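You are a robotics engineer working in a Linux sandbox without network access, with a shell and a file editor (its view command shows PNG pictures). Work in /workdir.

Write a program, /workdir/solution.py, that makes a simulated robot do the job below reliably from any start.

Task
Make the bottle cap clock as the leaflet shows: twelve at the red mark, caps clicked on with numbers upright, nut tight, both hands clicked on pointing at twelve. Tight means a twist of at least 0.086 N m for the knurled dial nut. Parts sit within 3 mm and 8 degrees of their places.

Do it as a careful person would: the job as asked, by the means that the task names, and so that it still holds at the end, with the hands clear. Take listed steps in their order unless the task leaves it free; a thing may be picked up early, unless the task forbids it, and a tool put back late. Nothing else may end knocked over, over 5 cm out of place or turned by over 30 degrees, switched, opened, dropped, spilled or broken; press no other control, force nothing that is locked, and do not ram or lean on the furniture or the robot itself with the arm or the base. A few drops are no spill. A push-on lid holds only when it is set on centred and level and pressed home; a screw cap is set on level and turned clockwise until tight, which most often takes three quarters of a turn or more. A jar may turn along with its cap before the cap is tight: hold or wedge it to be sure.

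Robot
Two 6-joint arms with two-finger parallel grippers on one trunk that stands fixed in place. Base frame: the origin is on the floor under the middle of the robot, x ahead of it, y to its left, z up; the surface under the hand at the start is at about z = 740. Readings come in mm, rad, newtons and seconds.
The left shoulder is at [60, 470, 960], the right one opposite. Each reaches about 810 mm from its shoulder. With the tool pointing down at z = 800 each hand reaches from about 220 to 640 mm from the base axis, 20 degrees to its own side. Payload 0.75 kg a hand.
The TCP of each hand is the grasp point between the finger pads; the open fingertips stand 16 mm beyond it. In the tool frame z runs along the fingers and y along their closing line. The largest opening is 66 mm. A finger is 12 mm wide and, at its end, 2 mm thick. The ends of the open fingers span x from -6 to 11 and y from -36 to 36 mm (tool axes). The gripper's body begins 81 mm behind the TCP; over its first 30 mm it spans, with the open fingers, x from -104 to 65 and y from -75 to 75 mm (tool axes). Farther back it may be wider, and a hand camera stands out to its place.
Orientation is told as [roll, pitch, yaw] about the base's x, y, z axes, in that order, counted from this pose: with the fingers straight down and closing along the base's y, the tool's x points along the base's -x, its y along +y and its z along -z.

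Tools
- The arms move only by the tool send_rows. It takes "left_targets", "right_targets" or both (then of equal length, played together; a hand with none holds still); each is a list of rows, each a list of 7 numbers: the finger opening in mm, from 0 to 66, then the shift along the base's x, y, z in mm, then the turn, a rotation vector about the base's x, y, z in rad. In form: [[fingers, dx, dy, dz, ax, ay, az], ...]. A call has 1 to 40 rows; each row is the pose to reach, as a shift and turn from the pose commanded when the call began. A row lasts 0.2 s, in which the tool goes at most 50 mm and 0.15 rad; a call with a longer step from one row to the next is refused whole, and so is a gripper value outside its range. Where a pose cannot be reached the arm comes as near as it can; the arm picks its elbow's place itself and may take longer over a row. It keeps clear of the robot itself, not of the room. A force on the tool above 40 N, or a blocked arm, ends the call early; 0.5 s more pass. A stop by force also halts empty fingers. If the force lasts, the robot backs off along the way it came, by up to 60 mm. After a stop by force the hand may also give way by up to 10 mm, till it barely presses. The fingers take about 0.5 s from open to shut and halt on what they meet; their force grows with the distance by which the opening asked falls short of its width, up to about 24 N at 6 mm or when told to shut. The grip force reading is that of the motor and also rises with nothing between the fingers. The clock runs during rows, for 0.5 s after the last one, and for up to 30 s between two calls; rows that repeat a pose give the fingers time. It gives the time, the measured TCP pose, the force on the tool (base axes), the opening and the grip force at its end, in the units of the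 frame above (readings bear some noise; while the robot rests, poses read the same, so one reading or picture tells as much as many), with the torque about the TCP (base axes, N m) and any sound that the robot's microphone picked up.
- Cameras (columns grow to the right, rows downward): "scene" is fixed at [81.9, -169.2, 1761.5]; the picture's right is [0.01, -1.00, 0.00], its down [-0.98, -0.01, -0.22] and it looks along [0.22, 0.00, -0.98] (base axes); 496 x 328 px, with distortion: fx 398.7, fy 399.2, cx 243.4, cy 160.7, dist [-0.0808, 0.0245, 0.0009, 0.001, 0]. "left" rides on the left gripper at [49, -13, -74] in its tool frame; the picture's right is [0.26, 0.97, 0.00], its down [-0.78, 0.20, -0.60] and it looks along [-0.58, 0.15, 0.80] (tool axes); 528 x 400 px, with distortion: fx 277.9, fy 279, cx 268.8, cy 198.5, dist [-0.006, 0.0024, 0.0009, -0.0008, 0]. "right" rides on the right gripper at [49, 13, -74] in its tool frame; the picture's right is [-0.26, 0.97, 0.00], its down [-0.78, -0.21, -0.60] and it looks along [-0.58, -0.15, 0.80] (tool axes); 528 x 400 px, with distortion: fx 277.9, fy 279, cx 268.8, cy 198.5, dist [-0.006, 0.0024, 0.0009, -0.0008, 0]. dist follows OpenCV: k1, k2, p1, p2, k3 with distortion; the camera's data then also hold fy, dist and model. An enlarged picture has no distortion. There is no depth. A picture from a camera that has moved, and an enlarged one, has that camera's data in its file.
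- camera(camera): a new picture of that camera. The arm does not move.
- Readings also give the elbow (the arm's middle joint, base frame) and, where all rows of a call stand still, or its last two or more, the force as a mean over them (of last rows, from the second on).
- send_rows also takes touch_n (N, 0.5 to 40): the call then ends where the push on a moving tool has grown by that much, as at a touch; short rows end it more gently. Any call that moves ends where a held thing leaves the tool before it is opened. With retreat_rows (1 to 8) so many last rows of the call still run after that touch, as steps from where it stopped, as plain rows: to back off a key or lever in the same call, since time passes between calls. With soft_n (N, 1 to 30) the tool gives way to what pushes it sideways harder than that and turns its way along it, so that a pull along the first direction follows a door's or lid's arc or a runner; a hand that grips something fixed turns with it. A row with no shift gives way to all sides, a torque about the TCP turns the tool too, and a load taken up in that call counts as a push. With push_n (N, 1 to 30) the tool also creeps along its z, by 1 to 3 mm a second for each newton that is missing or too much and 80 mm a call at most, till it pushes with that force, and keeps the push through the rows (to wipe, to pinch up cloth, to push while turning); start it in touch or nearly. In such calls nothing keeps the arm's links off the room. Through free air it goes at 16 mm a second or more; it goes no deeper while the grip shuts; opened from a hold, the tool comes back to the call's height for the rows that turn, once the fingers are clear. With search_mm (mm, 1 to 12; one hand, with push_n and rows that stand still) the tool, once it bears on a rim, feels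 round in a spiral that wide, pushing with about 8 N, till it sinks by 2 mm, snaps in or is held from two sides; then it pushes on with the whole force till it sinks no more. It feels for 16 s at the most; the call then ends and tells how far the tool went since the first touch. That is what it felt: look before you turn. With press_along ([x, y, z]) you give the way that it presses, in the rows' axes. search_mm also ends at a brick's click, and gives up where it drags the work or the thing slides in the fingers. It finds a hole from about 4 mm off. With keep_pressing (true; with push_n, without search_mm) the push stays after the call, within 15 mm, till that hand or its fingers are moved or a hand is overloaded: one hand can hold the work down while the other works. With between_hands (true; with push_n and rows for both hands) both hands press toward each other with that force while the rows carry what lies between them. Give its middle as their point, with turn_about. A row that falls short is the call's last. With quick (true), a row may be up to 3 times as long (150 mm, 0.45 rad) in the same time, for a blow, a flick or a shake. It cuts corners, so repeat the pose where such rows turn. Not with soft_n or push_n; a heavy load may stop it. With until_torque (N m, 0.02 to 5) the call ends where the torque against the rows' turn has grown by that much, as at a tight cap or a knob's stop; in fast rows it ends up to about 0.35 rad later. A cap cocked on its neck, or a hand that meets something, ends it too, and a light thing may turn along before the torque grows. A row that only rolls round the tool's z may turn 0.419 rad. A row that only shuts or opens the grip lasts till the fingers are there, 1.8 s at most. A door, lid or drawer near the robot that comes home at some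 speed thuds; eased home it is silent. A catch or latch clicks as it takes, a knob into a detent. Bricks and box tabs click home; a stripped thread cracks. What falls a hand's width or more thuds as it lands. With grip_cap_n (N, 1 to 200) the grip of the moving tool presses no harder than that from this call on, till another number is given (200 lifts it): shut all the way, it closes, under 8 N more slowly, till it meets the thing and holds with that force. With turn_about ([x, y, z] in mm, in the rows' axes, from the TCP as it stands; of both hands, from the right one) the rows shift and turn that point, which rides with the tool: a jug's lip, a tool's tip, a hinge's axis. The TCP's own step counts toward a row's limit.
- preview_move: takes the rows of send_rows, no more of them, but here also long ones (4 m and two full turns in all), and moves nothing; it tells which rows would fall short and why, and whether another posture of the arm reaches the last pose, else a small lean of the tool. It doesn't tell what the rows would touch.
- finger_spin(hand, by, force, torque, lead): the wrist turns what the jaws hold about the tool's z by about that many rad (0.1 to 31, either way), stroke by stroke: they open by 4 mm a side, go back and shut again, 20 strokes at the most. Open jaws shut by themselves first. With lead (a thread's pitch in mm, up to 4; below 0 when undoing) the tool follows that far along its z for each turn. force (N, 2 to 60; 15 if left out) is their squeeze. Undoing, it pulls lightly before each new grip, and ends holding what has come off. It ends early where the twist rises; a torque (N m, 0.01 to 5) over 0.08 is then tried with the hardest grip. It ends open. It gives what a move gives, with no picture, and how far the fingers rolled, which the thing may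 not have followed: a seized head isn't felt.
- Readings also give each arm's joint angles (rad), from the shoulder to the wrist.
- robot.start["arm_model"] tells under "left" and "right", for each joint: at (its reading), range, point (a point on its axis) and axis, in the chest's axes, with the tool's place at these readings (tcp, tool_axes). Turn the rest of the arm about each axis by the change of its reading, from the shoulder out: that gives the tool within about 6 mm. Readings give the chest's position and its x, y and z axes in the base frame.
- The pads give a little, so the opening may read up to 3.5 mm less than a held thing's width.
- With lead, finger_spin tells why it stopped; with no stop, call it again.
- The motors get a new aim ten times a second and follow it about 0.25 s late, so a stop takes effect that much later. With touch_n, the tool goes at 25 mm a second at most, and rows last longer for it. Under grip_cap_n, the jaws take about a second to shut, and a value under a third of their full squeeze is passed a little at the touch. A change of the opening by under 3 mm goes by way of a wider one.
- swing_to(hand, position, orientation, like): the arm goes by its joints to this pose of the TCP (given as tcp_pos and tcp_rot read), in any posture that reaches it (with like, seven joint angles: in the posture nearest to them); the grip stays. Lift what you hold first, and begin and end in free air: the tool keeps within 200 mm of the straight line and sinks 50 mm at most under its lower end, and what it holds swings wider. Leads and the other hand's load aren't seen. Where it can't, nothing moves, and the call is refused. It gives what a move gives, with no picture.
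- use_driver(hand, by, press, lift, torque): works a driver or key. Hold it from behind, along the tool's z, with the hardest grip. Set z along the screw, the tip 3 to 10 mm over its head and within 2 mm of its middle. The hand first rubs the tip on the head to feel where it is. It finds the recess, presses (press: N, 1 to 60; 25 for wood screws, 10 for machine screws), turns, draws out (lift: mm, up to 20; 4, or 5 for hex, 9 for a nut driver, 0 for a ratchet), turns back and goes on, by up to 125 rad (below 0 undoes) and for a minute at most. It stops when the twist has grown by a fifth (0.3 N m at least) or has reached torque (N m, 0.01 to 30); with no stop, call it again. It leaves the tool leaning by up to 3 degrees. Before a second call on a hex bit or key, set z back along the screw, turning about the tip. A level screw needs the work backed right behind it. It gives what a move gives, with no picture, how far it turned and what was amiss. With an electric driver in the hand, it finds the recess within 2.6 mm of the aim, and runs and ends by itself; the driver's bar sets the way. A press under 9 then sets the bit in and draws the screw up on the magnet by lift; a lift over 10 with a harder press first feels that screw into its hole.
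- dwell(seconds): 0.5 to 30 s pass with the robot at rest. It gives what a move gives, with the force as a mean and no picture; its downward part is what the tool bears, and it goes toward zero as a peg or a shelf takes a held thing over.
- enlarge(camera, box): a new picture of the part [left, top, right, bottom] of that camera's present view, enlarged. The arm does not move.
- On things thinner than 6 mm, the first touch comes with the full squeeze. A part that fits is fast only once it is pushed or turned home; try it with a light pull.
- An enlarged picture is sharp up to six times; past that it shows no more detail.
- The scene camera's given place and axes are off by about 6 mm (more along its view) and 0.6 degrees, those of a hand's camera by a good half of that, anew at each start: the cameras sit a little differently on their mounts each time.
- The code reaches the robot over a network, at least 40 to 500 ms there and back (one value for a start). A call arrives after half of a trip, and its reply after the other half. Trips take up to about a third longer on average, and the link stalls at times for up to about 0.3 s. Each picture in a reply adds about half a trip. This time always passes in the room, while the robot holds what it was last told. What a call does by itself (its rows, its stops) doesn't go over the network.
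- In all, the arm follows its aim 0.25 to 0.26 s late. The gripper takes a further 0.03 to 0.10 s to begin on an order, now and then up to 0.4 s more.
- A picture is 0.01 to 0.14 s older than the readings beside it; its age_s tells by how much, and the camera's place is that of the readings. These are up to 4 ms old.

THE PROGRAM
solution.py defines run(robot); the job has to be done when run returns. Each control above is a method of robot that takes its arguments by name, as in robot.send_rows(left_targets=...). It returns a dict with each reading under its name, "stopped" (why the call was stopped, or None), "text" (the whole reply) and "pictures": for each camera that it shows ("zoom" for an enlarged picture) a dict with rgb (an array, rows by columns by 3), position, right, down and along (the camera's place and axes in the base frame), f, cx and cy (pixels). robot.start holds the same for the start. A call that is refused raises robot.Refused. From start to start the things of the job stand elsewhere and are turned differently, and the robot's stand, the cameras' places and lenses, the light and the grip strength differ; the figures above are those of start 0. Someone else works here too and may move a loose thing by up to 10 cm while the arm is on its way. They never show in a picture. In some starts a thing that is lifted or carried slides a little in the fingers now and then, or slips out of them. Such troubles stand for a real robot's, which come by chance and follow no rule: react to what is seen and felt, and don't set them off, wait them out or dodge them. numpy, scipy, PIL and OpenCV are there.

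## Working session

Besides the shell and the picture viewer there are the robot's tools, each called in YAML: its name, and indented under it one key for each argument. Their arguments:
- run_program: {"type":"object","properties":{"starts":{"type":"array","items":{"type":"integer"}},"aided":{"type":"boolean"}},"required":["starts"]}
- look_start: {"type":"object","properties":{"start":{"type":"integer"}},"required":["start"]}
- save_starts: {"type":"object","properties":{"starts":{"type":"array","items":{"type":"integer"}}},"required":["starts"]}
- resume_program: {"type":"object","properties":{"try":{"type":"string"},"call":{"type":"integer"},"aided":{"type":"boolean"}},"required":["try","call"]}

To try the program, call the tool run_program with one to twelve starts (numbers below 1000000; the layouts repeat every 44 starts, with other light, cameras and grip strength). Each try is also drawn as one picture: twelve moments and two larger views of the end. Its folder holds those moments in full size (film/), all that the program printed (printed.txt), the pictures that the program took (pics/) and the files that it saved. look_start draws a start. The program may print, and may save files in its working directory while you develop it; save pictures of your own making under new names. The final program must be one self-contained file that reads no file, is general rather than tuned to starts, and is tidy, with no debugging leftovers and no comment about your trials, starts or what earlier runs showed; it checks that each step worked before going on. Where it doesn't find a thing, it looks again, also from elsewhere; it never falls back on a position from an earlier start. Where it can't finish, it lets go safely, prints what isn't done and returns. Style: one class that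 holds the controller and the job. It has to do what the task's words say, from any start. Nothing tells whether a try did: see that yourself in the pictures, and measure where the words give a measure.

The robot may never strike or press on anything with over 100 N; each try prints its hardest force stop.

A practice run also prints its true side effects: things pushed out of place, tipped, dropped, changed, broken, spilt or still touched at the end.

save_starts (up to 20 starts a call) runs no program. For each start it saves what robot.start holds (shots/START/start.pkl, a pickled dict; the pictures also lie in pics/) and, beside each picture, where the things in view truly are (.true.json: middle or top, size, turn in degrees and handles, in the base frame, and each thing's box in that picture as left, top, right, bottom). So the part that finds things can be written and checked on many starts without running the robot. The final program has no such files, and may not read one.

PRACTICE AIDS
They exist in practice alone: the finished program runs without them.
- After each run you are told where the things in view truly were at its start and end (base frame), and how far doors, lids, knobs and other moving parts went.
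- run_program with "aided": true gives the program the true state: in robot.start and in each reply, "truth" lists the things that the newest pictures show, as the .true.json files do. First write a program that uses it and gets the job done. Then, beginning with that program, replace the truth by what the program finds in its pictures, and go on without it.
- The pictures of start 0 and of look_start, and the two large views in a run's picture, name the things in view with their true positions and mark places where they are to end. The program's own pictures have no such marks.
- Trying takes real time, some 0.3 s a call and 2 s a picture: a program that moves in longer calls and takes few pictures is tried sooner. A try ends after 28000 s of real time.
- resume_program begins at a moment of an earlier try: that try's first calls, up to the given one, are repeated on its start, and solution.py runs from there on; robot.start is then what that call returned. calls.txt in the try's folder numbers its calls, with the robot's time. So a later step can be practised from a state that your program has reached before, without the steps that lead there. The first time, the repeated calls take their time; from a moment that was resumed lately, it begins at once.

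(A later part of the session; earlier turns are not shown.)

```bash
cd /workdir && cat src/20_vision.py; cat dev/show.py dev/grips.py dev/t5.py; ls runs | tail -30; nproc
```

```text
# ---------------------------------------------------------------- pictures

COLOURS = {"light": (1 / 3, 1 / 3, 1 / 3), "dark": (-1 / 3, -1 / 3, -1 / 3), "white": (0, 0, 1),
           "wood": (1, 0, -1), "red": (1, -1, 0), "teal": (-1, 1, 0), "yellow": (0, 1, -1),
           "blue": (-1, 0, 1), "not red": (-1, 1, 0)}


def make_view(picture):
    axes = np.array([picture["right"], picture["down"], picture["along"]]).T
    rgb = cv2.GaussianBlur(picture["rgb"].astype(np.float32), (0, 0), 0.7)
    return SimpleNamespace(
        rgb=rgb, logs=np.log(rgb + 10), shape=np.array(rgb.shape[1::-1]), dist=picture.get("dist"),
        focal=np.array([picture["f"], picture.get("fy", picture["f"])]),
        centre=np.array([picture["cx"], picture["cy"]]), hidden=np.zeros(rgb.shape[:2], np.float32),
        pose=pose(picture["position"], Rotation.from_matrix(axes).as_matrix()))


def channel(view, colour):
    """How much of a colour each pixel has; shadows leave the hues nearly unchanged."""
    return view.logs @ np.array(COLOURS[colour], np.float32)


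def project(view, points):
    """Pixels of points given in the camera's frame."""
    flat = points[..., :2] / np.maximum(points[..., 2:], 1)
    if view.dist is not None:
        k, x, y = view.dist, flat[..., 0], flat[..., 1]
        r = np.minimum(x * x + y * y, 2)
        grow = 1 + k[0] * r + k[1] * r * r
        flat = np.stack([x * grow + 2 * k[2] * x * y + k[3] * (r + 2 * x * x),
                         y * grow + 2 * k[3] * x * y + k[2] * (r + 2 * y * y)], -1)
    return flat * view.focal + view.centre


def sample(image, pixels):
    return ndimage.map_coordinates(image, [pixels[..., 1], pixels[..., 0]], order=1, mode="nearest")


def is_seen(view, points, pixels):
    """Which points lie inside the picture and are not hidden by the fingers."""
    inside = ((pixels > 3) & (pixels < view.shape - 4)).all(-1) & (points[..., 2] > 20)
    return inside & (sample(view.hidden, pixels) < 0.5)


def hide(view, points):
    """Marks what lies behind a convex thing, given by points in the camera's frame, as hidden."""
    cv2.fillConvexPoly(view.hidden, cv2.convexHull(np.round(project(view, points)).astype(np.int32)), 1)


def plan_view(view, image, frame, reach, step):
    """An image as it lies on the x-y plane of a frame given in the camera's frame.

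    Returns it with x along the rows, the mask of what the picture covers and the grid's ticks.
    """
    ticks = np.arange(-round(reach / step), round(reach / step) + 1) * step
    x, y = np.meshgrid(ticks, ticks, indexing="ij")
    points = apply(frame, np.stack([x, y, 0 * x], -1))
    pixels = project(view, points).astype(np.float32)
    flat = cv2.remap(image, pixels[..., 0], pixels[..., 1], cv2.INTER_LINEAR,
                     borderMode=cv2.BORDER_REPLICATE)
    return flat, is_seen(view, points, pixels), ticks


# An outline is a list of edges (points, outward normals, colour on the inner side). The colour
# "line" stands for a thin dark stroke, "crease" for a step in brightness that may go either way.

def circle(radius, z, count, middle=(0, 0)):
    angles = np.arange(count) * 2 * np.pi / count
    normals = np.stack([np.cos(angles), np.sin(angles), 0 * angles], 1)
    return normals * radius + [middle[0], middle[1], z], normals


def prism(eye, points, normals, low, high):
    """The silhouette of an upright prism: its foot on the near side, its top on the far one."""
    near = ((eye - points) * normals).sum(1) > 0
    return np.c_[points[:, :2], np.where(near, low, high)], normals


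def cylinder(eye, radius, low, high, count, middle=(0, 0)):
    return prism(eye, *circle(radius, 0, count, middle), low, high)


def only(wanted, points, normals):
    return points[wanted], normals[wanted]


def joined(pieces):
    return [np.vstack(column) for column in zip(*pieces)]


def polygon(corners, z, spacing):
    """Edge points of a counter-clockwise polygon."""
    corners = np.array(corners, float)
    points, normals = [], []
    for a, b in zip(corners, np.roll(corners, -1, 0)):
        count = max(1, round(size(b - a) / spacing))
        for share in (np.arange(count) + 0.5) / count:
            points.append([*(a + (b - a) * share), z])
            normals.append([b[1] - a[1], a[0] - b[0], 0] / np.float64(size(b - a)))
    return np.array(points), np.array(normals)


def find_edges(view, frame, edge, reach):
    """Seeks each point of an edge across its line, up to `reach` pixels from where it is expected.

    Returns the pixels found, the normals in the picture, which points are in view and which
    were found.
    """
    points, normals, colour = edge[:3]
    tangents = edge[3] if len(edge) > 3 else np.cross(normals, UP)
    pixels = project(view, apply(frame, points))
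    along = project(view, apply(frame, points + 0.1 * tangents)) - pixels
    along /= np.linalg.norm(along, axis=1, keepdims=True) + 1e-9
    across = along[:, ::-1] * [1, -1]
    outward = project(view, apply(frame, points + 0.1 * normals)) - pixels
    across *= np.sign((outward * across).sum(1, keepdims=True))
    offsets = np.arange(-reach - 3, reach + 3.01, 0.5)
    grid = (pixels[:, None, None] + offsets[:, None, None] * across[:, None, None]
            + np.array([[-1], [0], [1]]) * along[:, None, None])
    profile = np.stack([sample(view.rgb[..., k], grid).mean(2) for k in range(3)], -1)
    order, gain = (2, 8) if colour == "line" else (1, -2)
    change = (ndimage.gaussian_filter1d(profile, 1.6, axis=1, order=order)
              / (ndimage.gaussian_filter1d(profile, 10, axis=1, mode="nearest") + 10))
    response = gain * change[:, 5:-5] @ COLOURS.get(colour, COLOURS["light"])
    if colour == "crease":
        response = np.abs(response)
    offsets, rows = offsets[5:-5], np.arange(len(points))
    peaks = np.zeros_like(response)
    peaks[:, 1:-1] = response[:, 1:-1] * ((response[:, 1:-1] >= response[:, 2:])
                                          & (response[:, 1:-1] >= response[:, :-2]))
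    best = np.clip((peaks * np.exp(-(offsets / reach) ** 2)).argmax(1), 1, len(offsets) - 2)
    before, peak, after = (response[rows, best + k] for k in (-1, 0, 1))
    shift = np.clip((before - after) / np.minimum(before - 2 * peak + after, -1e-9), -1, 1) / 4
    seen = is_seen(view, apply(frame, points), pixels)
    found = seen & (peaks[rows, best] > 0.025)
    return pixels + (offsets[best] + shift)[:, None] * across, across, seen, found


def fit_outline(view, frame, outline, spread, reaches, pivot=(0, 0, 0), close=0.8):
    """Moves a thing's frame (in the camera's frame) until its outline lies on the picture.

    `outline` is a function of the camera's place in the thing's frame. `spread` tells how far
    the thing may shift and turn about `pivot`, in its own axes. The result holds the frame, the
    share and number of points within `close` pixels of an edge, and the covariance left.
    """
    spread, x = np.asarray(spread, float), np.zeros(6)

    def moved(six):
        return frame @ pose(pivot) @ nudge(six * spread) @ pose(-np.asarray(pivot, float))

    for reach in reaches:
        edges = outline(invert(moved(x))[:3, 3])
        parts = [(edge[0], *find_edges(view, moved(x), edge, reach)) for edge in edges]
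        points, pixels, across, seen, found = (np.concatenate(column) for column in zip(*parts))
        points, pixels, across = points[found], pixels[found], across[found]

        def misfit(six):
            return ((project(view, apply(moved(six), points)) - pixels) * across).sum(1)

        scale = max(0.4 * reach, close)
        for _ in range(3):
            errors, slope = slopes(misfit, x, 1e-4)
            weights = 1 / (1 + (errors / scale) ** 2) ** 2 / scale ** 2
            normal = slope.T @ (slope * weights[:, None]) + np.eye(6)
            x = x - np.linalg.solve(normal, slope.T @ (weights * errors) + x)
    hits = np.zeros(len(seen), bool)
    hits[found] = np.abs(misfit(x)) < close
    groups = np.split(np.arange(len(seen)), np.cumsum([len(edge[0]) for edge in edges])[:-1])
    return SimpleNamespace(
        frame=moved(x), hits=int(hits.sum()), share=hits.sum() / max(seen.sum(), 1),
        counts=[(int(hits[g].sum()), int(seen[g].sum())) for g in groups],
        covariance=np.linalg.inv(normal) * np.outer(spread, spread))


def match_outline(view, frame, outline, reach, step, yaws, count, least=0.15):
    """The frames on a frame's x-y plane at which an outline best meets the picture, best first."""
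    eye = invert(frame)[:3, 3]
    half = int(np.linalg.norm(np.vstack([edge[0] for edge in outline(eye)]), axis=1).max() / step) + 8
    rises, scores = {}, []
    for yaw in yaws:
        score = total = 0
        for points, normals, colour in outline(eye @ about_z(yaw)):
            if colour not in COLOURS:
                continue
            if colour not in rises:
                flat, covered, ticks = plan_view(view, channel(view, colour), frame, reach + half * step, step)
                rise = np.array(np.gradient(cv2.GaussianBlur(flat, (0, 0), 1.2)))
                rises[colour] = rise / (np.hypot(*rise) + 0.06) * covered
            points, normals = points @ about_z(yaw).T, normals @ about_z(yaw).T
            flat = points + (eye - points) * points[:, 2:] / (points[:, 2:] - eye[2])
            cells = tuple(np.clip(np.round(flat[:, :2] / step).astype(int) + half, 0, 2 * half).T)
            for axis in (0, 1):
                stencil = np.zeros((2 * half + 1,) * 2, np.float32)
                np.add.at(stencil, cells, -normals[:, axis])
                score = score + cv2.matchTemplate(rises[colour][axis], stencil, cv2.TM_CCORR)
            total += len(points)
        scores.append(score / total)
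    best, ticks = np.max(scores, 0), ticks[half:-half]
    peaks = np.argwhere((best == ndimage.maximum_filter(best, 15)) & (best > least))
    return [frame @ pose([ticks[i], ticks[j], 0], about_z(yaws[np.argmax([s[i, j] for s in scores])]))
            for i, j in peaks[np.argsort(-best[tuple(peaks.T)])[:count]]]


# ---------------------------------------------------------------- the dial

DIAL_RADIUS, PEG_RING, PEG_RADIUS, PEG_HEIGHT = 120.0, 95.0, 12.5, 2.7
RED_MARK = [(73.6, 0), (50.2, 12.3), (50.2, -12.3)]
FLOWERS = (("red", (-44, 0), 8), ("teal", (-40, 20), 5), ("teal", (-40, -20), 5))


def peg_place(hour):
    return about_z(-hour * np.pi / 6)[:, 0] * PEG_RING


def rim_edge():
    return (*circle(DIAL_RADIUS, 0, 150), "white")


def peg_edge(eye, hours):
    pegs = [cylinder(eye, PEG_RADIUS, 0, PEG_HEIGHT, 20, peg_place(hour)) for hour in hours]
    return (*joined(pegs), "wood")


def tick_edges():
    strokes = [(minute, radius) for minute in range(1, 60)
               for radius in ((69.5, 71.5) if minute % 5 else (64.5, 68, 71.5))]
    turns = np.array([about_z(-minute * np.pi / 30) for minute, _ in strokes])
    radii = np.array([[radius] for _, radius in strokes])
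    inner, outward = circle(63, 0, 12)
    ends = np.vstack([inner[1:], outward[1:] * 73]), np.vstack([-outward[1:], outward[1:]])
    return [(turns[:, :, 0] * radii, turns[:, :, 1], "line"), (*ends, "dark")]


def dial_outline(bare_hours, fine=True):
    """The dial's outline with the pegs that have no cap yet."""
    fixed = [rim_edge(), (*polygon(RED_MARK, 0, 4), "red")] + (tick_edges() if fine else [])
    return lambda eye: fixed + ([peg_edge(eye, bare_hours)] if bare_hours else [])


def dial_middles(view, level):
    """Where the white disc's middle may lie on a level frame, by letting its rim vote."""
    step = 2.0
    white = cv2.GaussianBlur(channel(view, "white"), (0, 0), 1.0)
    flat, covered, ticks = plan_view(view, white, level, 330, step)
    rise = np.stack(np.gradient(cv2.GaussianBlur(flat, (0, 0), 1.0)), -1)
    steep = np.linalg.norm(rise, axis=-1)
    cells = np.argwhere(covered & (steep > 0.04))
    strength = np.minimum(steep[tuple(cells.T)], 0.12)
    towards = rise[tuple(cells.T)] / steep[tuple(cells.T)][:, None]
    sectors = (np.arctan2(towards[:, 1], towards[:, 0]) / np.pi * 12 + 12).astype(int) % 24
    votes = np.zeros((24, *flat.shape), np.float32)
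    targets = np.round(cells + towards * DIAL_RADIUS / step).astype(int)
    inside = ((targets >= 0) & (targets < len(ticks))).all(1)
    np.add.at(votes, (sectors[inside], *targets[inside].T), strength[inside])
    score = sum(np.sqrt(np.maximum(cv2.GaussianBlur(layer, (0, 0), 3.5), 0)) for layer in votes)
    peaks = np.argwhere(score == ndimage.maximum_filter(score, 15))
    return [ticks[peak] for peak in peaks[np.argsort(-score[tuple(peaks.T)])[:3]]]


def dial_yaw(view, frame):
    """The turn about the dial's axis that brings the red mark and the flowers onto their colours."""
    angles = np.arange(180) * np.pi / 90
    score = np.zeros(len(angles))
    for colour, middle, radius in FLOWERS + (("red", (57, 0), 6),):
        image = channel(view, colour)
        face = np.median(sample(image, project(view, apply(frame, circle(25, 0, 30)[0]))))
        points = np.vstack([circle(r, 0, 8, middle)[0] for r in (radius / 2, radius)])
        for k, angle in enumerate(angles):
            turned = apply(frame, points @ about_z(angle).T)
            pixels = project(view, turned)
            excess = np.clip(sample(image, pixels) - face - 0.15, 0, 0.4)
            score[k] += (excess * is_seen(view, turned, pixels)).mean() * radius
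    return angles[score.argmax()]


def seek_dial(view, level, bare_hours, spread):
    """Finds the dial anywhere near a level frame at the height of its face. None if not there."""
    for middle in dial_middles(view, level):
        frame = level @ pose([*middle, 0])
        round_only = np.array(spread) * [1, 1, 1, 1, 1, 0] + [10, 10, 0, 0, 0, 1e-6]
        frame = fit_outline(view, frame, lambda eye: [rim_edge()], round_only, (20, 12, 8, 4)).frame
        frame = frame @ pose(rotation=about_z(dial_yaw(view, frame)))
        free = np.array(spread) + [5, 5, 0, 0, 0, 0.1]
        frame = fit_outline(view, frame, dial_outline(bare_hours, False), free, (12, 8, 6, 4)).frame
        fit = fit_outline(view, frame, dial_outline(bare_hours), free, (3, 2, 2))
        if is_dial(fit, 60) and fit.counts[1][0] >= 6:
            return fit
    return None


def is_dial(fit, least):
    """Whether a fit of the dial's outline is borne out by enough of its rim, ticks and pegs."""
    return fit.hits >= least and fit.share > 0.5


import sys; sys.path.insert(0,'/workdir'); sys.path.insert(0,'/workdir/dev')
from t2 import *
def load(run):
    log=[e for e in pickle.load(open(f'runs/{run}/log.pkl','rb')) if 'pic' in e]
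    for e in log:
        if e['pic']['rgb'].ndim<3: e['pic']['rgb']=cv2.imdecode(e['pic']['rgb'],1)
    return log
def view_of(e):
    v=make_view(e['pic']); hide_fingers(v,e['mount'],e['width']); return v
if __name__=='__main__':
    log=load(sys.argv[1]); sel=sys.argv[4:]; ims=[]
    for i,e in enumerate(log):
        rng=[s for s in sel if '-' in s]
        if sel and not(e['tag'] in sel or str(e.get('name')) in sel or str(e['n']) in sel or any(int(s.split('-')[0])<=e['n']<=int(s.split('-')[1]) for s in rng)): continue
        im=draw(e['pic'],view_of(e),part_of(e['name']),e['F']) if e.get('F') is not None and e.get('name') else e['pic']['rgb'][::-1,::-1,::-1].copy()
        cv2.putText(im,f"{e['n']} {e['tag']} {e.get('name')}",(4,22),0,.8,(0,255,0),2); ims.append(im)
    mont(ims,int(sys.argv[2]),w=int(sys.argv[3]))
import sys,re,glob
for f in sorted(glob.glob(f'runs/{sys.argv[1]}*/trace.txt')):
    print(f); cur=None
    for l in open(f):
        w=l.split()
        if ' plan ' in l or ' hand over ' in l:
            if cur: print(cur)
            cur=w[1]+' '+' '.join(w[2:])
        elif cur and 'at grip' in l: cur+=' |g '+w[4][0]+' '+l[l.index('['):].strip()
        elif cur and ' width' in l: cur+=' w'+w[-1]
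        elif cur and ' held ' in l and 'heard' not in l and 'thing' not in l and '|h' not in cur: cur+=' |h'+l[l.index('held')+4:].strip()
        elif cur and 'heard' in l: cur+=' '+re.findall("heard: (\w+)",l)[0]
        elif cur and 'SETBACK' in l and '!' not in cur: cur+=' !'+l[l.index('SETBACK')+8:][:28].strip()
        elif cur and 'result' in l: cur+=' |r'+l[l.index('result')+6:].strip()
    print(cur)
import sys; sys.path.insert(0,'/workdir')
import solution as S, numpy as np
class RB: n=0
for run,n in (('014_start2',135),('014_start16',111),('014_start32',134)):
    c=S.restore(RB,run,n); print(run,c.dial()[:3,3])
    for p in c.parts:
        pl=c.plan(p,[c.dial()@p.seat@S.pose(rotation=S.about_z(y)) for y in (np.arange(12)*np.pi/6 if S.is_round(p) else [0])])
        print(p.name,pl and (pl[0].name[0],round(S.lean_of(pl[1]@S.pose(rotation=S.TOOL_DOWN)),2)),end='; ')
    print()
004_start4
005_start2
006_start7
006_start8
007_start7
008_start10
008_start16
008_start7
009_start15
009_start16
010_start15
011_start15
012_start0
012_start11
013_start10
013_start16
014_start16
014_start2
014_start32
015_start2
016_start2
017_start2
018_start2
019_start10
019_start11
019_start16
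019_start20
019_start32
019_start4
2
```

```bash
cd /workdir && grep -n "=====\|SETBACK" runs/019_start4/trace.txt | head -40; awk '/===== nut/,0' runs/019_start4/trace.txt | cut -c1-170 | head -150
```

```text
16:160s #91 ===== cap 12
41:227s #142 ===== cap 1
67:299s #194 ===== cap 2
92:359s #238 ===== cap 3
117:424s #286 ===== cap 4
149:522s #358 ===== cap 5
180:628s #434 ===== cap 6
206:709s #497 ===== cap 7
231:785s #545 ===== cap 8
257:848s #595 ===== cap 9
282:916s #643 ===== cap 10
307:986s #697 ===== cap 11
331:1047s #740 ===== washer
348:1106s #786 ===== nut
449:1449s #996 ===== hour hand
466:1489s #1028 ===== minute hand
1106s #786 ===== nut
1106s #786 bring [409.09 -20.25] [409.09 -20.25] 0.0 0.0
1106s #786 plan nut left 0.3 -45.0
1116s #789   seen 22 [-3.14 -0.15  0.51]
1119s #792   seen 0 [-0.29  0.28  0.43]
1121s #794   at grip True [0.01 0.4  0.32]
1122s #795   width 18.5
1128s #798   dial [0.15 0.36 0.16]
1128s #799   held 18.2 True [0.15 0.42 0.19] [-0.54 -0.82  0.02]
1128s #800   dial [ 0.02  0.13 -0.1 ]
1128s #801   held 18.2 True [-0.14  0.1   0.17] [-0.09 -0.38  0.  ]
1144s #813   hover False [-0.37  0.07 20.3 ]
1145s #814    down [ 0.   -1.12 17.33]
1147s #815    down [-0.33  0.11 12.19]
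1148s #816    down [-1.01  0.69  5.85]
1151s #820   result [-0.35 -0.32  5.06] [ 0.58 -1.33  0.  ] False
1151s #820 bring [409.16 -18.65] [409.16 -23.65] 0.62 0.5
1167s #825   seen 22 [-0.74 -0.41 -0.5 ]
1172s #829   seen 0 [-0.14  0.2  -0.09]
1178s #834   at grip True [ 0.03 -0.01  0.01]
1182s #836    twist -1.32 0.05 18.2 [ 0.16 -0.43 -0.27]
1185s #837    twist -0.02 -0.04 18.2 [-0.3 -0.3 -0.6]
1188s #838    twist 1.28 0.01 18.2 [-0.33 -0.22 -0.92]
1191s #839    twist 2.58 -0.01 18.2 [-0.46 -0.04 -1.04]
1192s #840    twist 2.6 0.01 18.2 [-0.35  0.1  -1.12]
1192s #840  stroke 4.57 0 0.06
1209s #848    twist -1.33 0.05 18.5 [ 0.07  0.52 -0.57]
1212s #849    twist -0.03 0.0 18.2 [ 0.37  0.07 -0.71]
1215s #850    twist 1.27 -0.02 18.2 [-0.77 -0.64 -0.99]
1218s #851    twist 2.57 0.04 18.2 [-0.35 -0.43 -1.32]
1219s #852    twist 2.6 0.0 18.2 [-0.35 -0.45 -1.31]
1219s #852  stroke 3.79 0 0.06
1244s #866    twist -1.32 0.01 18.8 [-0.13 -0.35 -0.65]
1248s #867    twist -0.02 0.01 18.8 [-0.85 -0.35 -0.88]
1250s #868    twist 1.28 0.0 18.5 [-1.44 -0.37 -0.91]
1254s #869    twist 2.58 0.03 18.5 [-1.11 -0.33 -1.39]
1254s #870    twist 2.6 0.01 18.5 [-1.12 -0.24 -1.48]
1254s #870  stroke 3.46 0 0.06
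1272s #878    twist -1.32 -0.01 18.8 [-0.1  -0.04 -0.18]
1275s #879    twist -0.02 0.0 18.8 [-0.16 -0.18 -0.52]
1278s #880    twist 1.28 -0.01 18.8 [-0.22 -0.12 -0.62]
1281s #881    twist 2.58 -0.05 18.8 [-0.26  0.09 -1.03]
1282s #882    twist 2.6 0.04 18.8 [-0.22  0.28 -1.12]
1282s #882  stroke 2.89 0 0.06
1310s #900    twist -2.27 0.03 18.5 [-0.05 -0.18 -0.28]
1311s #901    twist -1.92 0.03 18.2 [-0.05 -0.23 -0.35]
1313s #902    twist -1.57 0.02 18.2 [-0.03 -0.4  -0.36]
1314s #903    twist -1.22 0.01 18.2 [-0.   -0.58 -0.55]
1316s #904    twist -0.87 0.02 18.2 [-0.27 -0.53 -0.43]
1317s #905    twist -0.52 0.02 18.2 [-0.62 -0.59 -0.72]
1318s #906    twist -0.17 0.01 18.2 [-0.42 -0.34 -0.64]
1320s #907    twist 0.18 -0.03 18.2 [-0.76 -0.34 -0.47]
1321s #908    twist 0.53 -0.02 18.2 [-0.59 -0.43 -0.94]
1322s #909    twist 0.88 -0.01 18.2 [-0.7  -0.08 -0.97]
1324s #910    twist 1.23 0.01 18.2 [-0.85 -0.19 -0.93]
1325s #911    twist 1.58 -0.04 18.2 [-0.77 -0.23 -1.09]
1327s #912    twist 1.93 -0.01 18.2 [-0.73 -0.06 -1.17]
1328s #913    twist 2.28 -0.01 18.2 [-0.53 -0.09 -1.23]
1329s #914    twist 2.6 0.02 18.2 [-0.55  0.21 -1.1 ]
1329s #914  stroke 1.77 0 0.06
1358s #932    twist -2.28 -0.01 18.5 [ 0.05 -0.17 -0.36]
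1359s #933    twist -1.93 -0.01 18.5 [ 0.08 -0.13 -0.14]
1360s #934    twist -1.58 -0.03 18.5 [ 0.01 -0.46 -0.45]
1362s #935    twist -1.23 -0.01 18.5 [-0.3  -0.55 -0.63]
1363s #936    twist -0.88 -0.03 18.5 [-0.16 -0.44 -0.76]
1365s #937    twist -0.53 0.02 18.5 [-0.47 -0.64 -0.61]
1366s #938    twist -0.18 0.0 18.5 [-0.47 -0.39 -0.71]
1367s #939    twist 0.17 -0.03 18.2 [-0.79 -0.25 -0.72]
1369s #940    twist 0.52 -0.01 18.2 [-0.66 -0.42 -0.83]
1370s #941    twist 0.87 -0.02 18.2 [-0.77 -0.27 -1.05]
1372s #942    twist 1.22 0.0 18.2 [-0.83 -0.05 -1.11]
1373s #943    twist 1.57 0.0 18.2 [-0.78 -0.03 -1.07]
1374s #944    twist 1.92 -0.02 18.2 [-0.53  0.09 -1.18]
1376s #945    twist 2.27 -0.02 18.2 [-1.24 -0.17 -1.43]
1377s #946    twist 2.6 -0.01 18.2 [-0.84 -0.46 -1.39]
1377s #946  stroke 1.43 0 0.06
1396s #956    twist -2.28 0.05 18.8 [ 0.1  -0.07 -0.17]
1397s #957    twist -1.93 -0.02 18.8 [ 0.09 -0.1  -0.22]
1399s #958    twist -1.58 0.05 18.8 [-0.13 -0.45 -0.19]
1400s #959    twist -1.23 -0.02 18.8 [-0.27 -0.45 -0.33]
1401s #960    twist -0.88 -0.02 18.8 [-0.32 -0.69 -0.49]
1403s #961    twist -0.53 0.0 18.8 [-0.61 -0.62 -0.51]
1404s #962    twist -0.18 0.01 18.8 [-0.95 -0.68 -0.42]
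1406s #963    twist 0.17 -0.03 18.8 [-1.03 -0.45 -0.5 ]
1407s #964    twist 0.52 -0.02 18.8 [-1.1  -0.23 -0.54]
1408s #965    twist 0.87 0.0 18.8 [-1.13 -0.06 -0.74]
1410s #966    twist 1.22 -0.01 18.5 [-0.96  0.19 -0.87]
1411s #967    twist 1.57 0.0 18.5 [-0.88  0.34 -0.76]
1412s #968    twist 1.92 0.01 18.5 [-0.79  0.21 -0.75]
1414s #969    twist 2.27 0.0 18.5 [-0.74  0.29 -1.02]
1415s #970    twist 2.6 0.01 18.5 [-0.78  0.21 -0.97]
1415s #970  stroke 0.73 0 0.06
1433s #979    twist -2.27 -0.01 18.8 [ 0.05 -0.44 -0.29]
1434s #980    twist -1.92 0.01 18.8 [-0.05 -0.26 -0.23]
1436s #981    twist -1.57 0.01 18.8 [-0.27 -0.52 -0.44]
1437s #982    twist -1.22 0.01 18.8 [ 0.07 -0.58 -0.36]
1441s #986    twist -0.87 0.07 18.8 [ 0.09 -0.57 -0.43]
1442s #987    twist -0.58 0.05 18.2 [-0.51 -0.24 -0.85]
1446s #991    twist -0.23 0.17 18.2 [-0.25 -0.02 -1.14]
1446s #991  stroke 0.13 0.17 0.06
1449s #996   result [ 0.48 -0.14 -0.19] [0.55 1.15 0.  ] False
1449s #996 ===== hour hand
1449s #996 bring [408.32 -14.36] [408.32 -14.36] 0.0 0.0
1449s #996 plan hour hand right 0.15 -15.73
1456s #999   seen 22 [-3.96  2.37  0.28]
1462s #1005   seen 0 [-0.49  0.1  -0.19]
1462s #1005   at grip True [-0.03  0.22  0.42]
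1464s #1006   width 14.0
1470s #1009   dial [-0.01 -0.05 -0.14]
1470s #1010   held 14.0 True [0.56 0.4  0.02] [ 0.5   0.38 -0.06]
1472s #1012   dial [-0.16 -0.19 -0.04]
1472s #1013   held 14.0 True [-0.06  0.    0.07] [ 0.21  0.2  -0.02]
1482s #1021   hover True [ 0.12  0.23 15.62]
1483s #1022    down [-0.89 -0.92  8.48]
1485s #1023    down [-0.88  0.09  2.45]
  [1024] send_rows ['heard: snap']
1486s #1024    down [-0.74  0.44  0.35]
1489s #1028   result [0.09 0.11 0.29] [ 0.15 -0.16 -0.21] True
1489s #1028 ===== minute hand
1489s #1028 bring [408.19 -14.8 ] [408.19 -14.8 ] 0.0 0.0
1489s #1028 plan minute hand right 0.15 18.57
1494s #1030   seen 22 [-3.41  1.64  1.61]
1497s #1033   seen 0 [ 0.16  0.13 -0.37]
1497s #1033   at grip True [-0.08 -0.36 -0.2 ]
1498s #1034   width 14.0
1505s #1037   dial [ 0.1   0.09 -0.02]
1505s #1038   held 14.0 True [ 0.39 -0.07 -0.45] [-0.39  0.01  0.13]
1508s #1041   dial [0.1  0.08 0.  ]
1508s #1042   held 14.0 True [ 0.67  0.1  -0.77] [-0.21  0.51  0.08]
1523s #1054   hover False [0.49 0.05 8.2 ]
1525s #1055    down [-1.02  0.94  2.2 ]
  [1056] send_rows ['heard: snap']
1526s #1056    down [-1.11  0.68 -1.47]
1529s #1060   result [-0.48  0.07  1.1 ] [ 1.28  0.18 -0.23] True
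```

```bash
cd /workdir && awk '/===== washer/,0' runs/019_start32/trace.txt | grep -v "   twist\|    down" | cut -c1-170 | head -150; ls runs/019_start32
```

```text
1227s #774 ===== washer
1227s #774 bring [490.01 -10.96] [490.01 -10.96] 0.18 0.18
1227s #774 plan washer left 0.4 15.0
  [775] send_rows ['stops so far: 1, the hardest at 40 N']
  [776] send_rows ['stops so far: 1, the hardest at 40 N']
1233s #777   seen 22 [-1.04  0.48  0.2 ]
  [778] send_rows ['stops so far: 1, the hardest at 40 N']
  [779] send_rows ['stops so far: 1, the hardest at 40 N']
  [780] send_rows ['stops so far: 1, the hardest at 40 N']
  [781] send_rows ['stops so far: 1, the hardest at 40 N']
  [782] send_rows ['stops so far: 1, the hardest at 40 N']
1242s #783   seen 0 [-0.29  0.26 -0.05]
  [784] send_rows ['stops so far: 1, the hardest at 40 N']
  [785] send_rows ['stops so far: 1, the hardest at 40 N']
  [786] send_rows ['stops so far: 1, the hardest at 40 N']
  [787] send_rows ['stops so far: 1, the hardest at 40 N']
  [788] send_rows ['stops so far: 1, the hardest at 40 N']
  [789] send_rows ['stops so far: 1, the hardest at 40 N']
1250s #789   at grip True [ 0.09 -0.15  0.06]
  [790] send_rows ['stops so far: 1, the hardest at 40 N']
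1251s #790   width 14.0
  [791] send_rows ['stops so far: 1, the hardest at 40 N']
  [792] send_rows ['stops so far: 1, the hardest at 40 N']
1258s #793   dial [0.24 0.19 0.08]
1258s #794   held 14.0 True [-1.15 -0.35 -0.1 ] [0.3  0.08 0.  ]
  [795] send_rows ['stops so far: 1, the hardest at 40 N']
  [796] send_rows ['stops so far: 1, the hardest at 40 N']
1262s #797   dial [0.02 0.1  0.22]
1262s #798   held 14.0 True [-0.14 -0.05  0.11] [-0.14  0.05  0.  ]
  [799] send_rows ['stops so far: 1, the hardest at 40 N']
  [800] send_rows ['stops so far: 1, the hardest at 40 N']
  [801] send_rows ['stops so far: 1, the hardest at 40 N']
  [802] send_rows ['stops so far: 1, the hardest at 40 N']
1268s #802   hover True [-0.13 -0.05 23.16]
  [803] send_rows ['stops so far: 1, the hardest at 40 N']
  [804] send_rows ['stops so far: 1, the hardest at 40 N']
  [805] send_rows ['stops so far: 1, the hardest at 40 N']
  [806] send_rows ['stops so far: 1, the hardest at 40 N']
  [807] send_rows ['stops so far: 1, the hardest at 40 N']
1277s #809   result [-0.4  -0.27  0.93] [-0.39 -0.5   0.  ] False
1277s #809 ===== nut
1277s #809 bring [490.65 -10.63] [490.65 -10.63] 0.36 0.36
1277s #809 plan nut left 0.4 -15.0
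  [810] send_rows ['stops so far: 1, the hardest at 40 N']
  [811] send_rows ['stops so far: 1, the hardest at 40 N']
1284s #812   seen 22 [-1.7   0.69  1.21]
  [813] send_rows ['stops so far: 1, the hardest at 40 N']
  [814] send_rows ['stops so far: 1, the hardest at 40 N']
1288s #815   seen 0 [-0.54  0.21  0.6 ]
1288s #815   at grip True [-0.46  0.29  0.28]
  [816] send_rows ['stops so far: 1, the hardest at 40 N']
1290s #816   width 18.3
  [817] send_rows ['stops so far: 1, the hardest at 40 N']
  [818] send_rows ['stops so far: 1, the hardest at 40 N']
1296s #819   dial [ 0.13 -0.04  0.24]
1296s #820   held 18.3 True [1.09 0.09 0.11] [ 0.09 -0.7  -0.  ]
  [821] send_rows ['stops so far: 1, the hardest at 40 N']
1298s #822   dial [-0.    0.   -0.23]
1298s #823   held 18.3 True [-0.05 -0.    0.02] [ 0.1  -0.35 -0.  ]
  [824] send_rows ['stops so far: 1, the hardest at 40 N']
  [825] send_rows ['stops so far: 1, the hardest at 40 N']
  [826] send_rows ['stops so far: 1, the hardest at 40 N']
  [827] send_rows ['stops so far: 1, the hardest at 40 N']
  [828] send_rows ['stops so far: 1, the hardest at 40 N']
  [829] send_rows ['stops so far: 1, the hardest at 40 N']
  [830] send_rows ['stops so far: 1, the hardest at 40 N']
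  [831] send_rows ['stops so far: 1, the hardest at 40 N']
1310s #831   hover True [ 0.23 -0.14 22.7 ]
  [832] send_rows ['stops so far: 1, the hardest at 40 N']
  [833] send_rows ['stops so far: 1, the hardest at 40 N']
  [834] send_rows ['stops so far: 1, the hardest at 40 N']
  [835] send_rows ['stops so far: 1, the hardest at 40 N']
  [836] send_rows ['stops so far: 1, the hardest at 40 N']
1319s #838   result [-0.09  0.3   5.85] [ 0.48  0.73 -0.  ] False
1319s #838 bring [489.55 -10.04] [484.55 -85.04] 59.38 22.15
  [839] send_rows ['stops so far: 1, the hardest at 40 N']
  [840] send_rows ['stops so far: 1, the hardest at 40 N']
  [841] send_rows ['stops so far: 1, the hardest at 40 N']
  [843] send_rows ['stops so far: 1, the hardest at 40 N']
  [844] send_rows ['stops so far: 1, the hardest at 40 N']
  [845] send_rows ['stops so far: 1, the hardest at 40 N']
  [846] send_rows ['stops so far: 1, the hardest at 40 N']
  [847] send_rows ['stops so far: 1, the hardest at 40 N']
  [848] send_rows ['stops so far: 1, the hardest at 40 N']
  [849] send_rows ['stops so far: 1, the hardest at 40 N']
  [850] send_rows ['stops so far: 1, the hardest at 40 N']
  [851] send_rows ['stops so far: 1, the hardest at 40 N']
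1347s #851   dragged 2.7 [ -7.69 -72.29   0.02]
  [852] send_rows ['stops so far: 1, the hardest at 40 N']
  [853] send_rows ['stops so far: 1, the hardest at 40 N']
  [854] send_rows ['stops so far: 1, the hardest at 40 N']
  [856] send_rows ['stops so far: 1, the hardest at 40 N']
1360s #857   seen 22 [ 1.39 -1.05 -0.79]
  [858] send_rows ['stops so far: 1, the hardest at 40 N']
  [859] send_rows ['stops so far: 1, the hardest at 40 N']
  [860] send_rows ['stops so far: 1, the hardest at 40 N']
  [861] send_rows ['stops so far: 1, the hardest at 40 N']
  [862] send_rows ['stops so far: 1, the hardest at 40 N']
1368s #863   seen 0 [-0.32  0.04 -0.17]
  [864] send_rows ['stops so far: 1, the hardest at 40 N']
  [865] send_rows ['stops so far: 1, the hardest at 40 N']
  [866] send_rows ['stops so far: 1, the hardest at 40 N']
  [867] send_rows ['stops so far: 1, the hardest at 40 N']
  [868] send_rows ['stops so far: 1, the hardest at 40 N']
  [869] send_rows ['stops so far: 1, the hardest at 40 N']
  [870] send_rows ['stops so far: 1, the hardest at 40 N']
  [871] send_rows ['stops so far: 1, the hardest at 40 N']
  [872] send_rows ['stops so far: 1, the hardest at 40 N']
  [873] send_rows ['stops so far: 1, the hardest at 40 N']
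  [874] send_rows ['stops so far: 1, the hardest at 40 N']
1384s #874   at grip True [ 0.45 -0.34 -0.39]
  [875] send_rows ['stops so far: 1, the hardest at 40 N']
  [876] send_rows ['stops so far: 1, the hardest at 40 N']
  [877] send_rows ['stops so far: 1, the hardest at 40 N']
1392s #877  stroke 4.87 0 0.05
  [878] send_rows ['stops so far: 1, the hardest at 40 N']
  [879] send_rows ['stops so far: 1, the hardest at 40 N']
  [881] send_rows ['stops so far: 1, the hardest at 40 N']
  [882] send_rows ['stops so far: 1, the hardest at 40 N']
  [883] send_rows ['stops so far: 1, the hardest at 40 N']
  [884] send_rows ['stops so far: 1, the hardest at 40 N']
  [885] send_rows ['stops so far: 1, the hardest at 40 N']
  [886] send_rows ['stops so far: 1, the hardest at 40 N']
  [887] send_rows ['stops so far: 1, the hardest at 40 N']
  [888] send_rows ['stops so far: 1, the hardest at 40 N']
  [889] send_rows ['stops so far: 1, the hardest at 40 N']
  [890] send_rows ['stops so far: 1, the hardest at 40 N']
  [891] send_rows ['stops so far: 1, the hardest at 40 N']
1422s #891  stroke 4.47 0 0.06
  [892] send_rows ['stops so far: 1, the hardest at 40 N']
  [893] send_rows ['stops so far: 1, the hardest at 40 N']
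  [894] send_rows ['stops so far: 1, the hardest at 40 N']
  [896] send_rows ['stops so far: 1, the hardest at 40 N']
  [897] send_rows ['stops so far: 1, the hardest at 40 N']
  [898] send_rows ['stops so far: 1, the hardest at 40 N']
  [899] send_rows ['stops so far: 1, the hardest at 40 N']
  [900] send_rows ['stops so far: 1, the hardest at 40 N']
  [901] send_rows ['stops so far: 1, the hardest at 40 N']
  [902] send_rows ['stops so far: 1, the hardest at 40 N']
1451s #902  stroke 4.11 0 0.06
  [903] send_rows ['stops so far: 1, the hardest at 40 N']
  [904] send_rows ['stops so far: 1, the hardest at 40 N']
  [905] send_rows ['stops so far: 1, the hardest at 40 N']
  [907] send_rows ['stops so far: 1, the hardest at 40 N']
  [908] send_rows ['stops so far: 1, the hardest at 40 N']
  [909] send_rows ['stops so far: 1, the hardest at 40 N']
  [910] send_rows ['stops so far: 1, the hardest at 40 N']
  [911] send_rows ['stops so far: 1, the hardest at 40 N']
  [912] send_rows ['stops so far: 1, the hardest at 40 N']
1475s #912  stroke 3.77 0 0.05
calls.txt
film
film.png
log.pkl
pics
printed.txt
replies.pkl
solution.py
state_100.pkl
state_1050.pkl
state_1142.pkl
state_167.pkl
state_199.pkl
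state_275.pkl
state_310.pkl
state_340.pkl
state_389.pkl
state_436.pkl
state_464.pkl
state_584.pkl
state_630.pkl
state_702.pkl
state_774.pkl
state_809.pkl
trace.txt
```

```bash
cd /workdir && python3 dev/grips.py 019 | cut -c1-230 | grep -v "^#.* 0.0 -\?[0-9.]* |g.*snap" | head -120
```

```text
runs/019_start10/trace.txt
#98 hand over cap 12 left 0.3 0 |g T [ 0.19  0.31 -0.49] w4.6 !the fingers did not close we
#109 hand over cap 12 left 0.3 0 !the cap 12 is not where it w
runs/019_start11/trace.txt
#100 plan cap 12 right 0.6 58.55 |g F [0.52 0.67 1.46] w0.0 !the fingers did not close we
#125 plan cap 12 right 0.6 58.45 |g T [ 0.43 -0.29 -0.54] w30.0 |h30.0 True [ 0.31 -0.96  0.2 ] [ 0.34 -1.1  -0.06] snap |r[-0.13 -0.12  0.58] [-0.01 -0.39 -0.07] True
#200 plan cap 2 right 0.5 53.35 |g T [ 0.27 -0.64 -0.3 ] w31.3 |h31.3 True [ 0.17 -1.    0.35] [ 0.06 -2.32 -0.33] |r[-0.45  0.13  1.72] [-0.18 -0.06 -0.88] False snap |r[-0.16  0.71 -0.08] [ 0.97  0.42 -1.23] True
#303 plan cap 4 right 0.3 23.02 |g T [0.11 0.17 0.04] w31.3 |h31.3 True [-0.18  0.65  0.11] [-0.09 -0.21  0.02] |r[0.39 0.34 1.27] [-0.82  0.09  0.06] False snap |r[0.2  0.64 0.21] [-2.1  -0.43 -0.59] True !no arm can carry the ca
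runs/019_start16/trace.txt
#102 plan cap 12 left 0.5 -104.95 |g T [-0.4  -0.03 -0.5 ] w0.0 !the fingers did not close we
#115 plan cap 12 left 0.5 -105.37 |g T [-0.51  0.21 -0.3 ] w28.9 !the fingers did not close we
#125 plan cap 12 left 0.5 -100.07 |g T [0.48 0.06 0.4 ] w30.0 |h30.0 True [ 0.75 -0.44  0.85] [-0.69 -2.55 -0.58] snap |r[-0.34  0.23  0.86] [-0.18  0.55  0.35] True
#209 plan cap 2 left 0.5 -95.0 |g T [-0.21  0.33  0.15] w29.7 !stopped in row 4 (left hand)
#230 plan cap 2 left 0.5 -116.89 |g T [ 0.33 -0.45  0.06] !stopped in row 3 (left hand)
#251 plan cap 2 left 0.5 -117.36 !the cap 2 is not where it wa
#263 plan cap 2 left 0.5 -119.06 !the cap 2 is not where it wa
#489 plan cap 2 left 0.5 -117.01 !the cap 2 is not where it wa
runs/019_start20/trace.txt
#128 hand over cap 12 left 0.4 0 |g T [-0.38 -0.15 -0.31] w31.1
#222 hand over cap 2 left 0.4 0 |g T [-0.03 -0.16 -0.33] w31.1 !stopped in row 7 (left hand)
#246 plan cap 2 left 0.15 -72.76 |g F [ 0.09 -1.19  1.18] w30.2 |h30.2 True [0.21 0.9  1.45] [-0.65 -0.82 -0.02] |r[-0.24  0.66  1.78] [-0.31  0.23  0.38] False snap |r[-0.35  0.15  0.15] [ 0.1  -0.76  0.22] True
runs/019_start32/trace.txt
#117 hand over cap 12 left 0.4 0 |g T [-0.1   0.2  -0.72] w30.0
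#136 plan cap 12 right 0.5 44.08 |g T [-0.21  0.53  0.07] w30.0 |h30.0 True [-0.72  0.05  1.31] [0.82 0.97 0.32] snap |r[-0.68 -0.18  0.8 ] [ 0.41  0.18 -0.62] True
#167 plan cap 1 right 0.5 64.77 |g T [-0.31  0.2   0.28] w30.0 |h30.0 True [-0.51  0.41  1.18] [-0.42  0.71  0.5 ] snap |r[-0.88 -0.01  1.1 ] [-0.21  0.89 -0.56] True
#215 hand over cap 2 left 0.4 0 |g T [-0.19 -0.   -0.64] w30.4
#244 plan cap 2 right 0.3 29.83 |g T [-0.1   0.53 -0.55] w31.2 |h31.2 True [-0.37  0.17  0.58] [ 0.81  0.88 -0.13] snap |r[-0.39  0.56  0.32] [ 0.01  0.5  -0.  ] True
#310 plan cap 4 left 0.5 -5.2 |g T [ 0.05 -0.52 -0.68] w31.2 |h31.2 True [-0.1  -0.29  0.21] [-2.13  0.25 -0.04] snap |r[0.21 0.1  0.29] [-0.29 -0.01  0.02] True
#340 plan cap 5 left 0.4 -60.11 |g T [ 0.19 -0.43 -0.75] w30.0 |h30.0 True [0.11 0.33 0.18] [-1.26  1.21  0.23] |r[-0.05  0.35  1.85] [ 0.11 -0.11 -0.68] False snap |r[ 0.48  0.28 -0.36] [-0.41 -0.64 -0.66] True
#389 plan cap 6 right 0.3 29.63 |g T [ 0.14 -0.51 -0.81] w31.2 |h31.2 True [ 0.63 -0.46  0.65] [-1.45  0.04  0.48] |r[-0.35  0.04  1.72] [0.05 0.07 6.19] False snap |r[ 0.43 -0.14  0.13] [ 0.54 -1.08  5.03] True
#464 plan cap 8 right 0.5 71.54 |g T [ 0.06  0.01 -0.45] !stopped in row 2 (right hand
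#483 plan cap 8 right 0.5 71.96 |g T [ 0.07 -0.31 -0.51] w30.0 |h30.0 True [-0.15 -0.53 -0.08] [ 0.54 -0.55  9.63] |r[0.13 0.34 1.66] [-0.19  0.16 26.52] False
#584 plan cap 9 left 0.15 -55.16 |g T [-0.67  0.02 -0.88] w31.2 |h31.2 True [ 0.63 -0.58  0.94] [-2.31  1.09  0.4 ] |r[-0.17  0.2   1.99] [0.25 0.15 0.22] False snap |r[0.03 0.1  0.54] [ 0.25 -0.12  1.01] True
#630 hand over cap 10 right 0.3 0 |g T [ 0.38 -0.22  0.06] w0.0 !the fingers did not close we
#650 hand over cap 10 right 0.3 0 |g T [ 0.25 -0.49 -0.76] w31.2
#666 plan cap 10 left 0.3 -44.2 |g T [-0.16 -0.65 -0.58] w30.4 |h30.4 True [-0.49 -0.22  1.01] [ 0.82 -0.38  0.02] |r[-0.29 -0.05  1.96] [ 0.13  0.39 -0.06] False snap |r[-0.16  0.04  0.48] [-0.02  0.34  0.34] True
#702 hand over cap 11 right 0.15 0 |g T [-0.53 -0.16 -0.33] w30.0
#723 plan cap 11 left 0.5 -44.18 |g T [-0.5   0.18 -0.43] w30.0 |h30.0 True [-0.3   0.19  0.58] [ 0.41 -0.53 -0.24] |r[-0.16  0.03  0.2 ] [-0.05  0.15  0.1 ] False snap |r[-0.29  0.14  0.58] [ 0.    0.31 -0.  ] True
#774 plan washer left 0.4 15.0 |g T [ 0.09 -0.15  0.06] w14.0 |h14.0 True [-1.15 -0.35 -0.1 ] [0.3  0.08 0.  ] |r[-0.4  -0.27  0.93] [-0.39 -0.5   0.  ] False
#809 plan nut left 0.4 -15.0 |g T [-0.46  0.29  0.28] w18.3 |h18.3 True [1.09 0.09 0.11] [ 0.09 -0.7  -0.  ] |r[-0.09  0.3   5.85] [ 0.48  0.73 -0.  ] False |g T [ 0.45 -0.34 -0.39] |r[-0.35  0.01 -0.05] [ 0.46 -0.51 -0.  ] False
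#1050 plan hour hand right 0.0 -17.4 |g T [ 0.64 -0.25 -0.06] w14.0 |h14.0 False [0. 0. 0.] [0. 0. 0.] !the hour hand lies askew bet
#1089 plan hour hand right 0.0 -17.21 |g T [-0.32 -0.58 -0.59] w14.0 |h14.0 False [0. 0. 0.] [0. 0. 0.] !the hour hand lies askew bet
#1142 plan minute hand right 0.0 -17.47 |g T [0.13 0.1  0.19] w14.0 |h14.0 False [0. 0. 0.] [0. 0. 0.] !the minute hand lies askew b
#1183 plan minute hand right 0.0 -17.63 |g T [-0.57  0.1  -0.42] w14.0 |h14.0 False [0. 0. 0.] [0. 0. 0.] !the minute hand lies askew b
#1224 plan minute hand right 0.0 -14.38 |g T [-0.56 -0.08 -0.35] w14.0 |h14.0 False [0. 0. 0.] [0. 0. 0.] !the minute hand lies askew b
#1257 plan minute hand right 0.0 -12.74 |g T [-0.56  0.2  -0.16] w14.0 |h14.0 False [0. 0. 0.] [0. 0. 0.] !the minute hand lies askew b
#1296 plan minute hand right 0.0 -11.02 |g T [-0.44  0.05 -0.74] w14.0 |h14.0 False [0. 0. 0.] [0. 0. 0.] !the minute hand lies askew b
#1319 plan minute hand right 0.0 -9.72 |g T [ 0.58 -0.3  -0.28] w14.0 |h14.0 False [0. 0. 0.] [0. 0. 0.] !the minute hand lies askew b
#1349 plan minute hand right 0.0 -8.23 |g T [-0.44 -0.13  0.29] w14.0 |h14.0 False [0. 0. 0.] [0. 0. 0.] !the minute hand lies askew b
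#1378 plan minute hand right 0.0 -6.61 |g T [ 0.05 -0.57 -0.29] w14.0 |h14.0 False [0. 0. 0.] [0. 0. 0.] !the minute hand lies askew b
#1405 plan minute hand right 0.0 -4.86 |g T [-0.36  0.18  0.42] w14.0 |h14.0 False [0. 0. 0.] [0. 0. 0.] !the minute hand lies askew b
runs/019_start4/trace.txt
#142 plan cap 1 right 0.5 -8.6 |g T [ 0.64  0.13 -0.46] w31.1 |h31.1 True [0.12 0.55 1.17] [ 0.28 -1.71 -0.26] |r[-0.06  0.14  1.88] [ 0.25  0.52 -0.49] False snap |r[-0.08 -0.09  0.19] [ 0.3  -0.22 -0.56] True
#194 plan cap 2 left 0.3 -123.92 |g T [ 0.07  0.2  -0.58] w31.1 |h31.1 True [-0.27  0.14  0.91] [ 0.7  -2.48 -0.44] |r[-0.53 -0.26  2.03] [ 1.21 -0.15  0.29] False snap |r[0.   0.52 1.14] [ 1.36 -0.63  0.64] True
#238 plan cap 3 right 0.4 -20.76 |g T [ 0.32  0.57 -0.65] w31.1 |h31.1 True [0.43 0.61 1.14] [ 1.52 -0.82 -0.67] |r[0.13 0.08 1.77] [ 0.36  0.02 -0.96] False snap |r[0.04 0.07 0.37] [ 0.53 -0.21 -1.13] True
#286 hand over cap 4 left 0.15 0 |g T [ 0.02  0.04 -0.08] w31.1
#307 plan cap 4 right 0.15 24.04 |g F [1.1  1.26 0.89] w31.1 |h31.1 True [0.67 0.58 1.06] [-0.77 -0.24 -0.3 ] |r[ 0.12 -0.03  0.69] [-0.49 -0.57  5.02] False snap |r[ 0.41 -0.32 -1.05] [-0.6  -0.55  5.  ] True
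#358 hand over cap 5 left 0.15 0 |g T [ 0.17 -0.51  0.35] w31.1
#497 plan cap 7 left 0.3 1.18 |g T [ 0.65 -0.24 -0.72] w31.1 |h31.1 True [ 0.12 -0.22  0.13] [-0.52 -1.15 -0.19] |r[0.15 0.07 1.86] [ 0.4  -0.5   0.03] False snap |r[ 0.28 -0.46  0.06] [ 1.61 -0.36  0.14] True
#643 plan cap 10 right 0.15 26.25 |g T [ 0.1   0.31 -0.25] w30.2 |h30.2 True [0.12 0.36 0.91] [ 2.25  0.34 -0.1 ] |r[-0.33 -0.3   1.48] [ 0.08  0.58 -0.13] False snap |r[ 0.05 -0.1   0.64] [ 0.2  -0.8  -0.07] True
#697 plan cap 11 right 0.3 -21.66 |g T [ 0.63  0.03 -0.52] w30.2 |h30.2 True [0.21 0.55 0.4 ] [ 0.93  0.35 -0.09] |r[-0.01 -0.29  1.54] [0.3  0.25 0.09] False snap |r[-0.02 -0.05  0.52] [ 0.44 -0.89  0.09] True
#740 plan washer left 0.3 -30.0 |g T [ 0.52 -0.3   0.14] w14.0 |h14.0 True [ 0.51 -0.42 -0.06] [0.26 0.   0.  ] |r[ 0.22 -0.37  0.72] [-1.46 -0.24 -0.  ] False
#786 plan nut left 0.3 -45.0 |g T [0.01 0.4  0.32] w18.5 |h18.2 True [0.15 0.42 0.19] [-0.54 -0.82  0.02] |r[-0.35 -0.32  5.06] [ 0.58 -1.33  0.  ] False |g T [ 0.03 -0.01  0.01] |r[ 0.48 -0.14 -0.19] [0.55 1.15 0.  ] False
#996 plan hour hand right 0.15 -15.73 |g T [-0.03  0.22  0.42] w14.0 |h14.0 True [0.56 0.4  0.02] [ 0.5   0.38 -0.06] snap |r[0.09 0.11 0.29] [ 0.15 -0.16 -0.21] True
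#1028 plan minute hand right 0.15 18.57 |g T [-0.08 -0.36 -0.2 ] w14.0 |h14.0 True [ 0.39 -0.07 -0.45] [-0.39  0.01  0.13] snap |r[-0.48  0.07  1.1 ] [ 1.28  0.18 -0.23] True/workdir/dev/grips.py:12: SyntaxWarning: invalid escape sequence '\w'
  elif cur and 'heard' in l: cur+=' '+re.findall("heard: (\w+)",l)[0]
```

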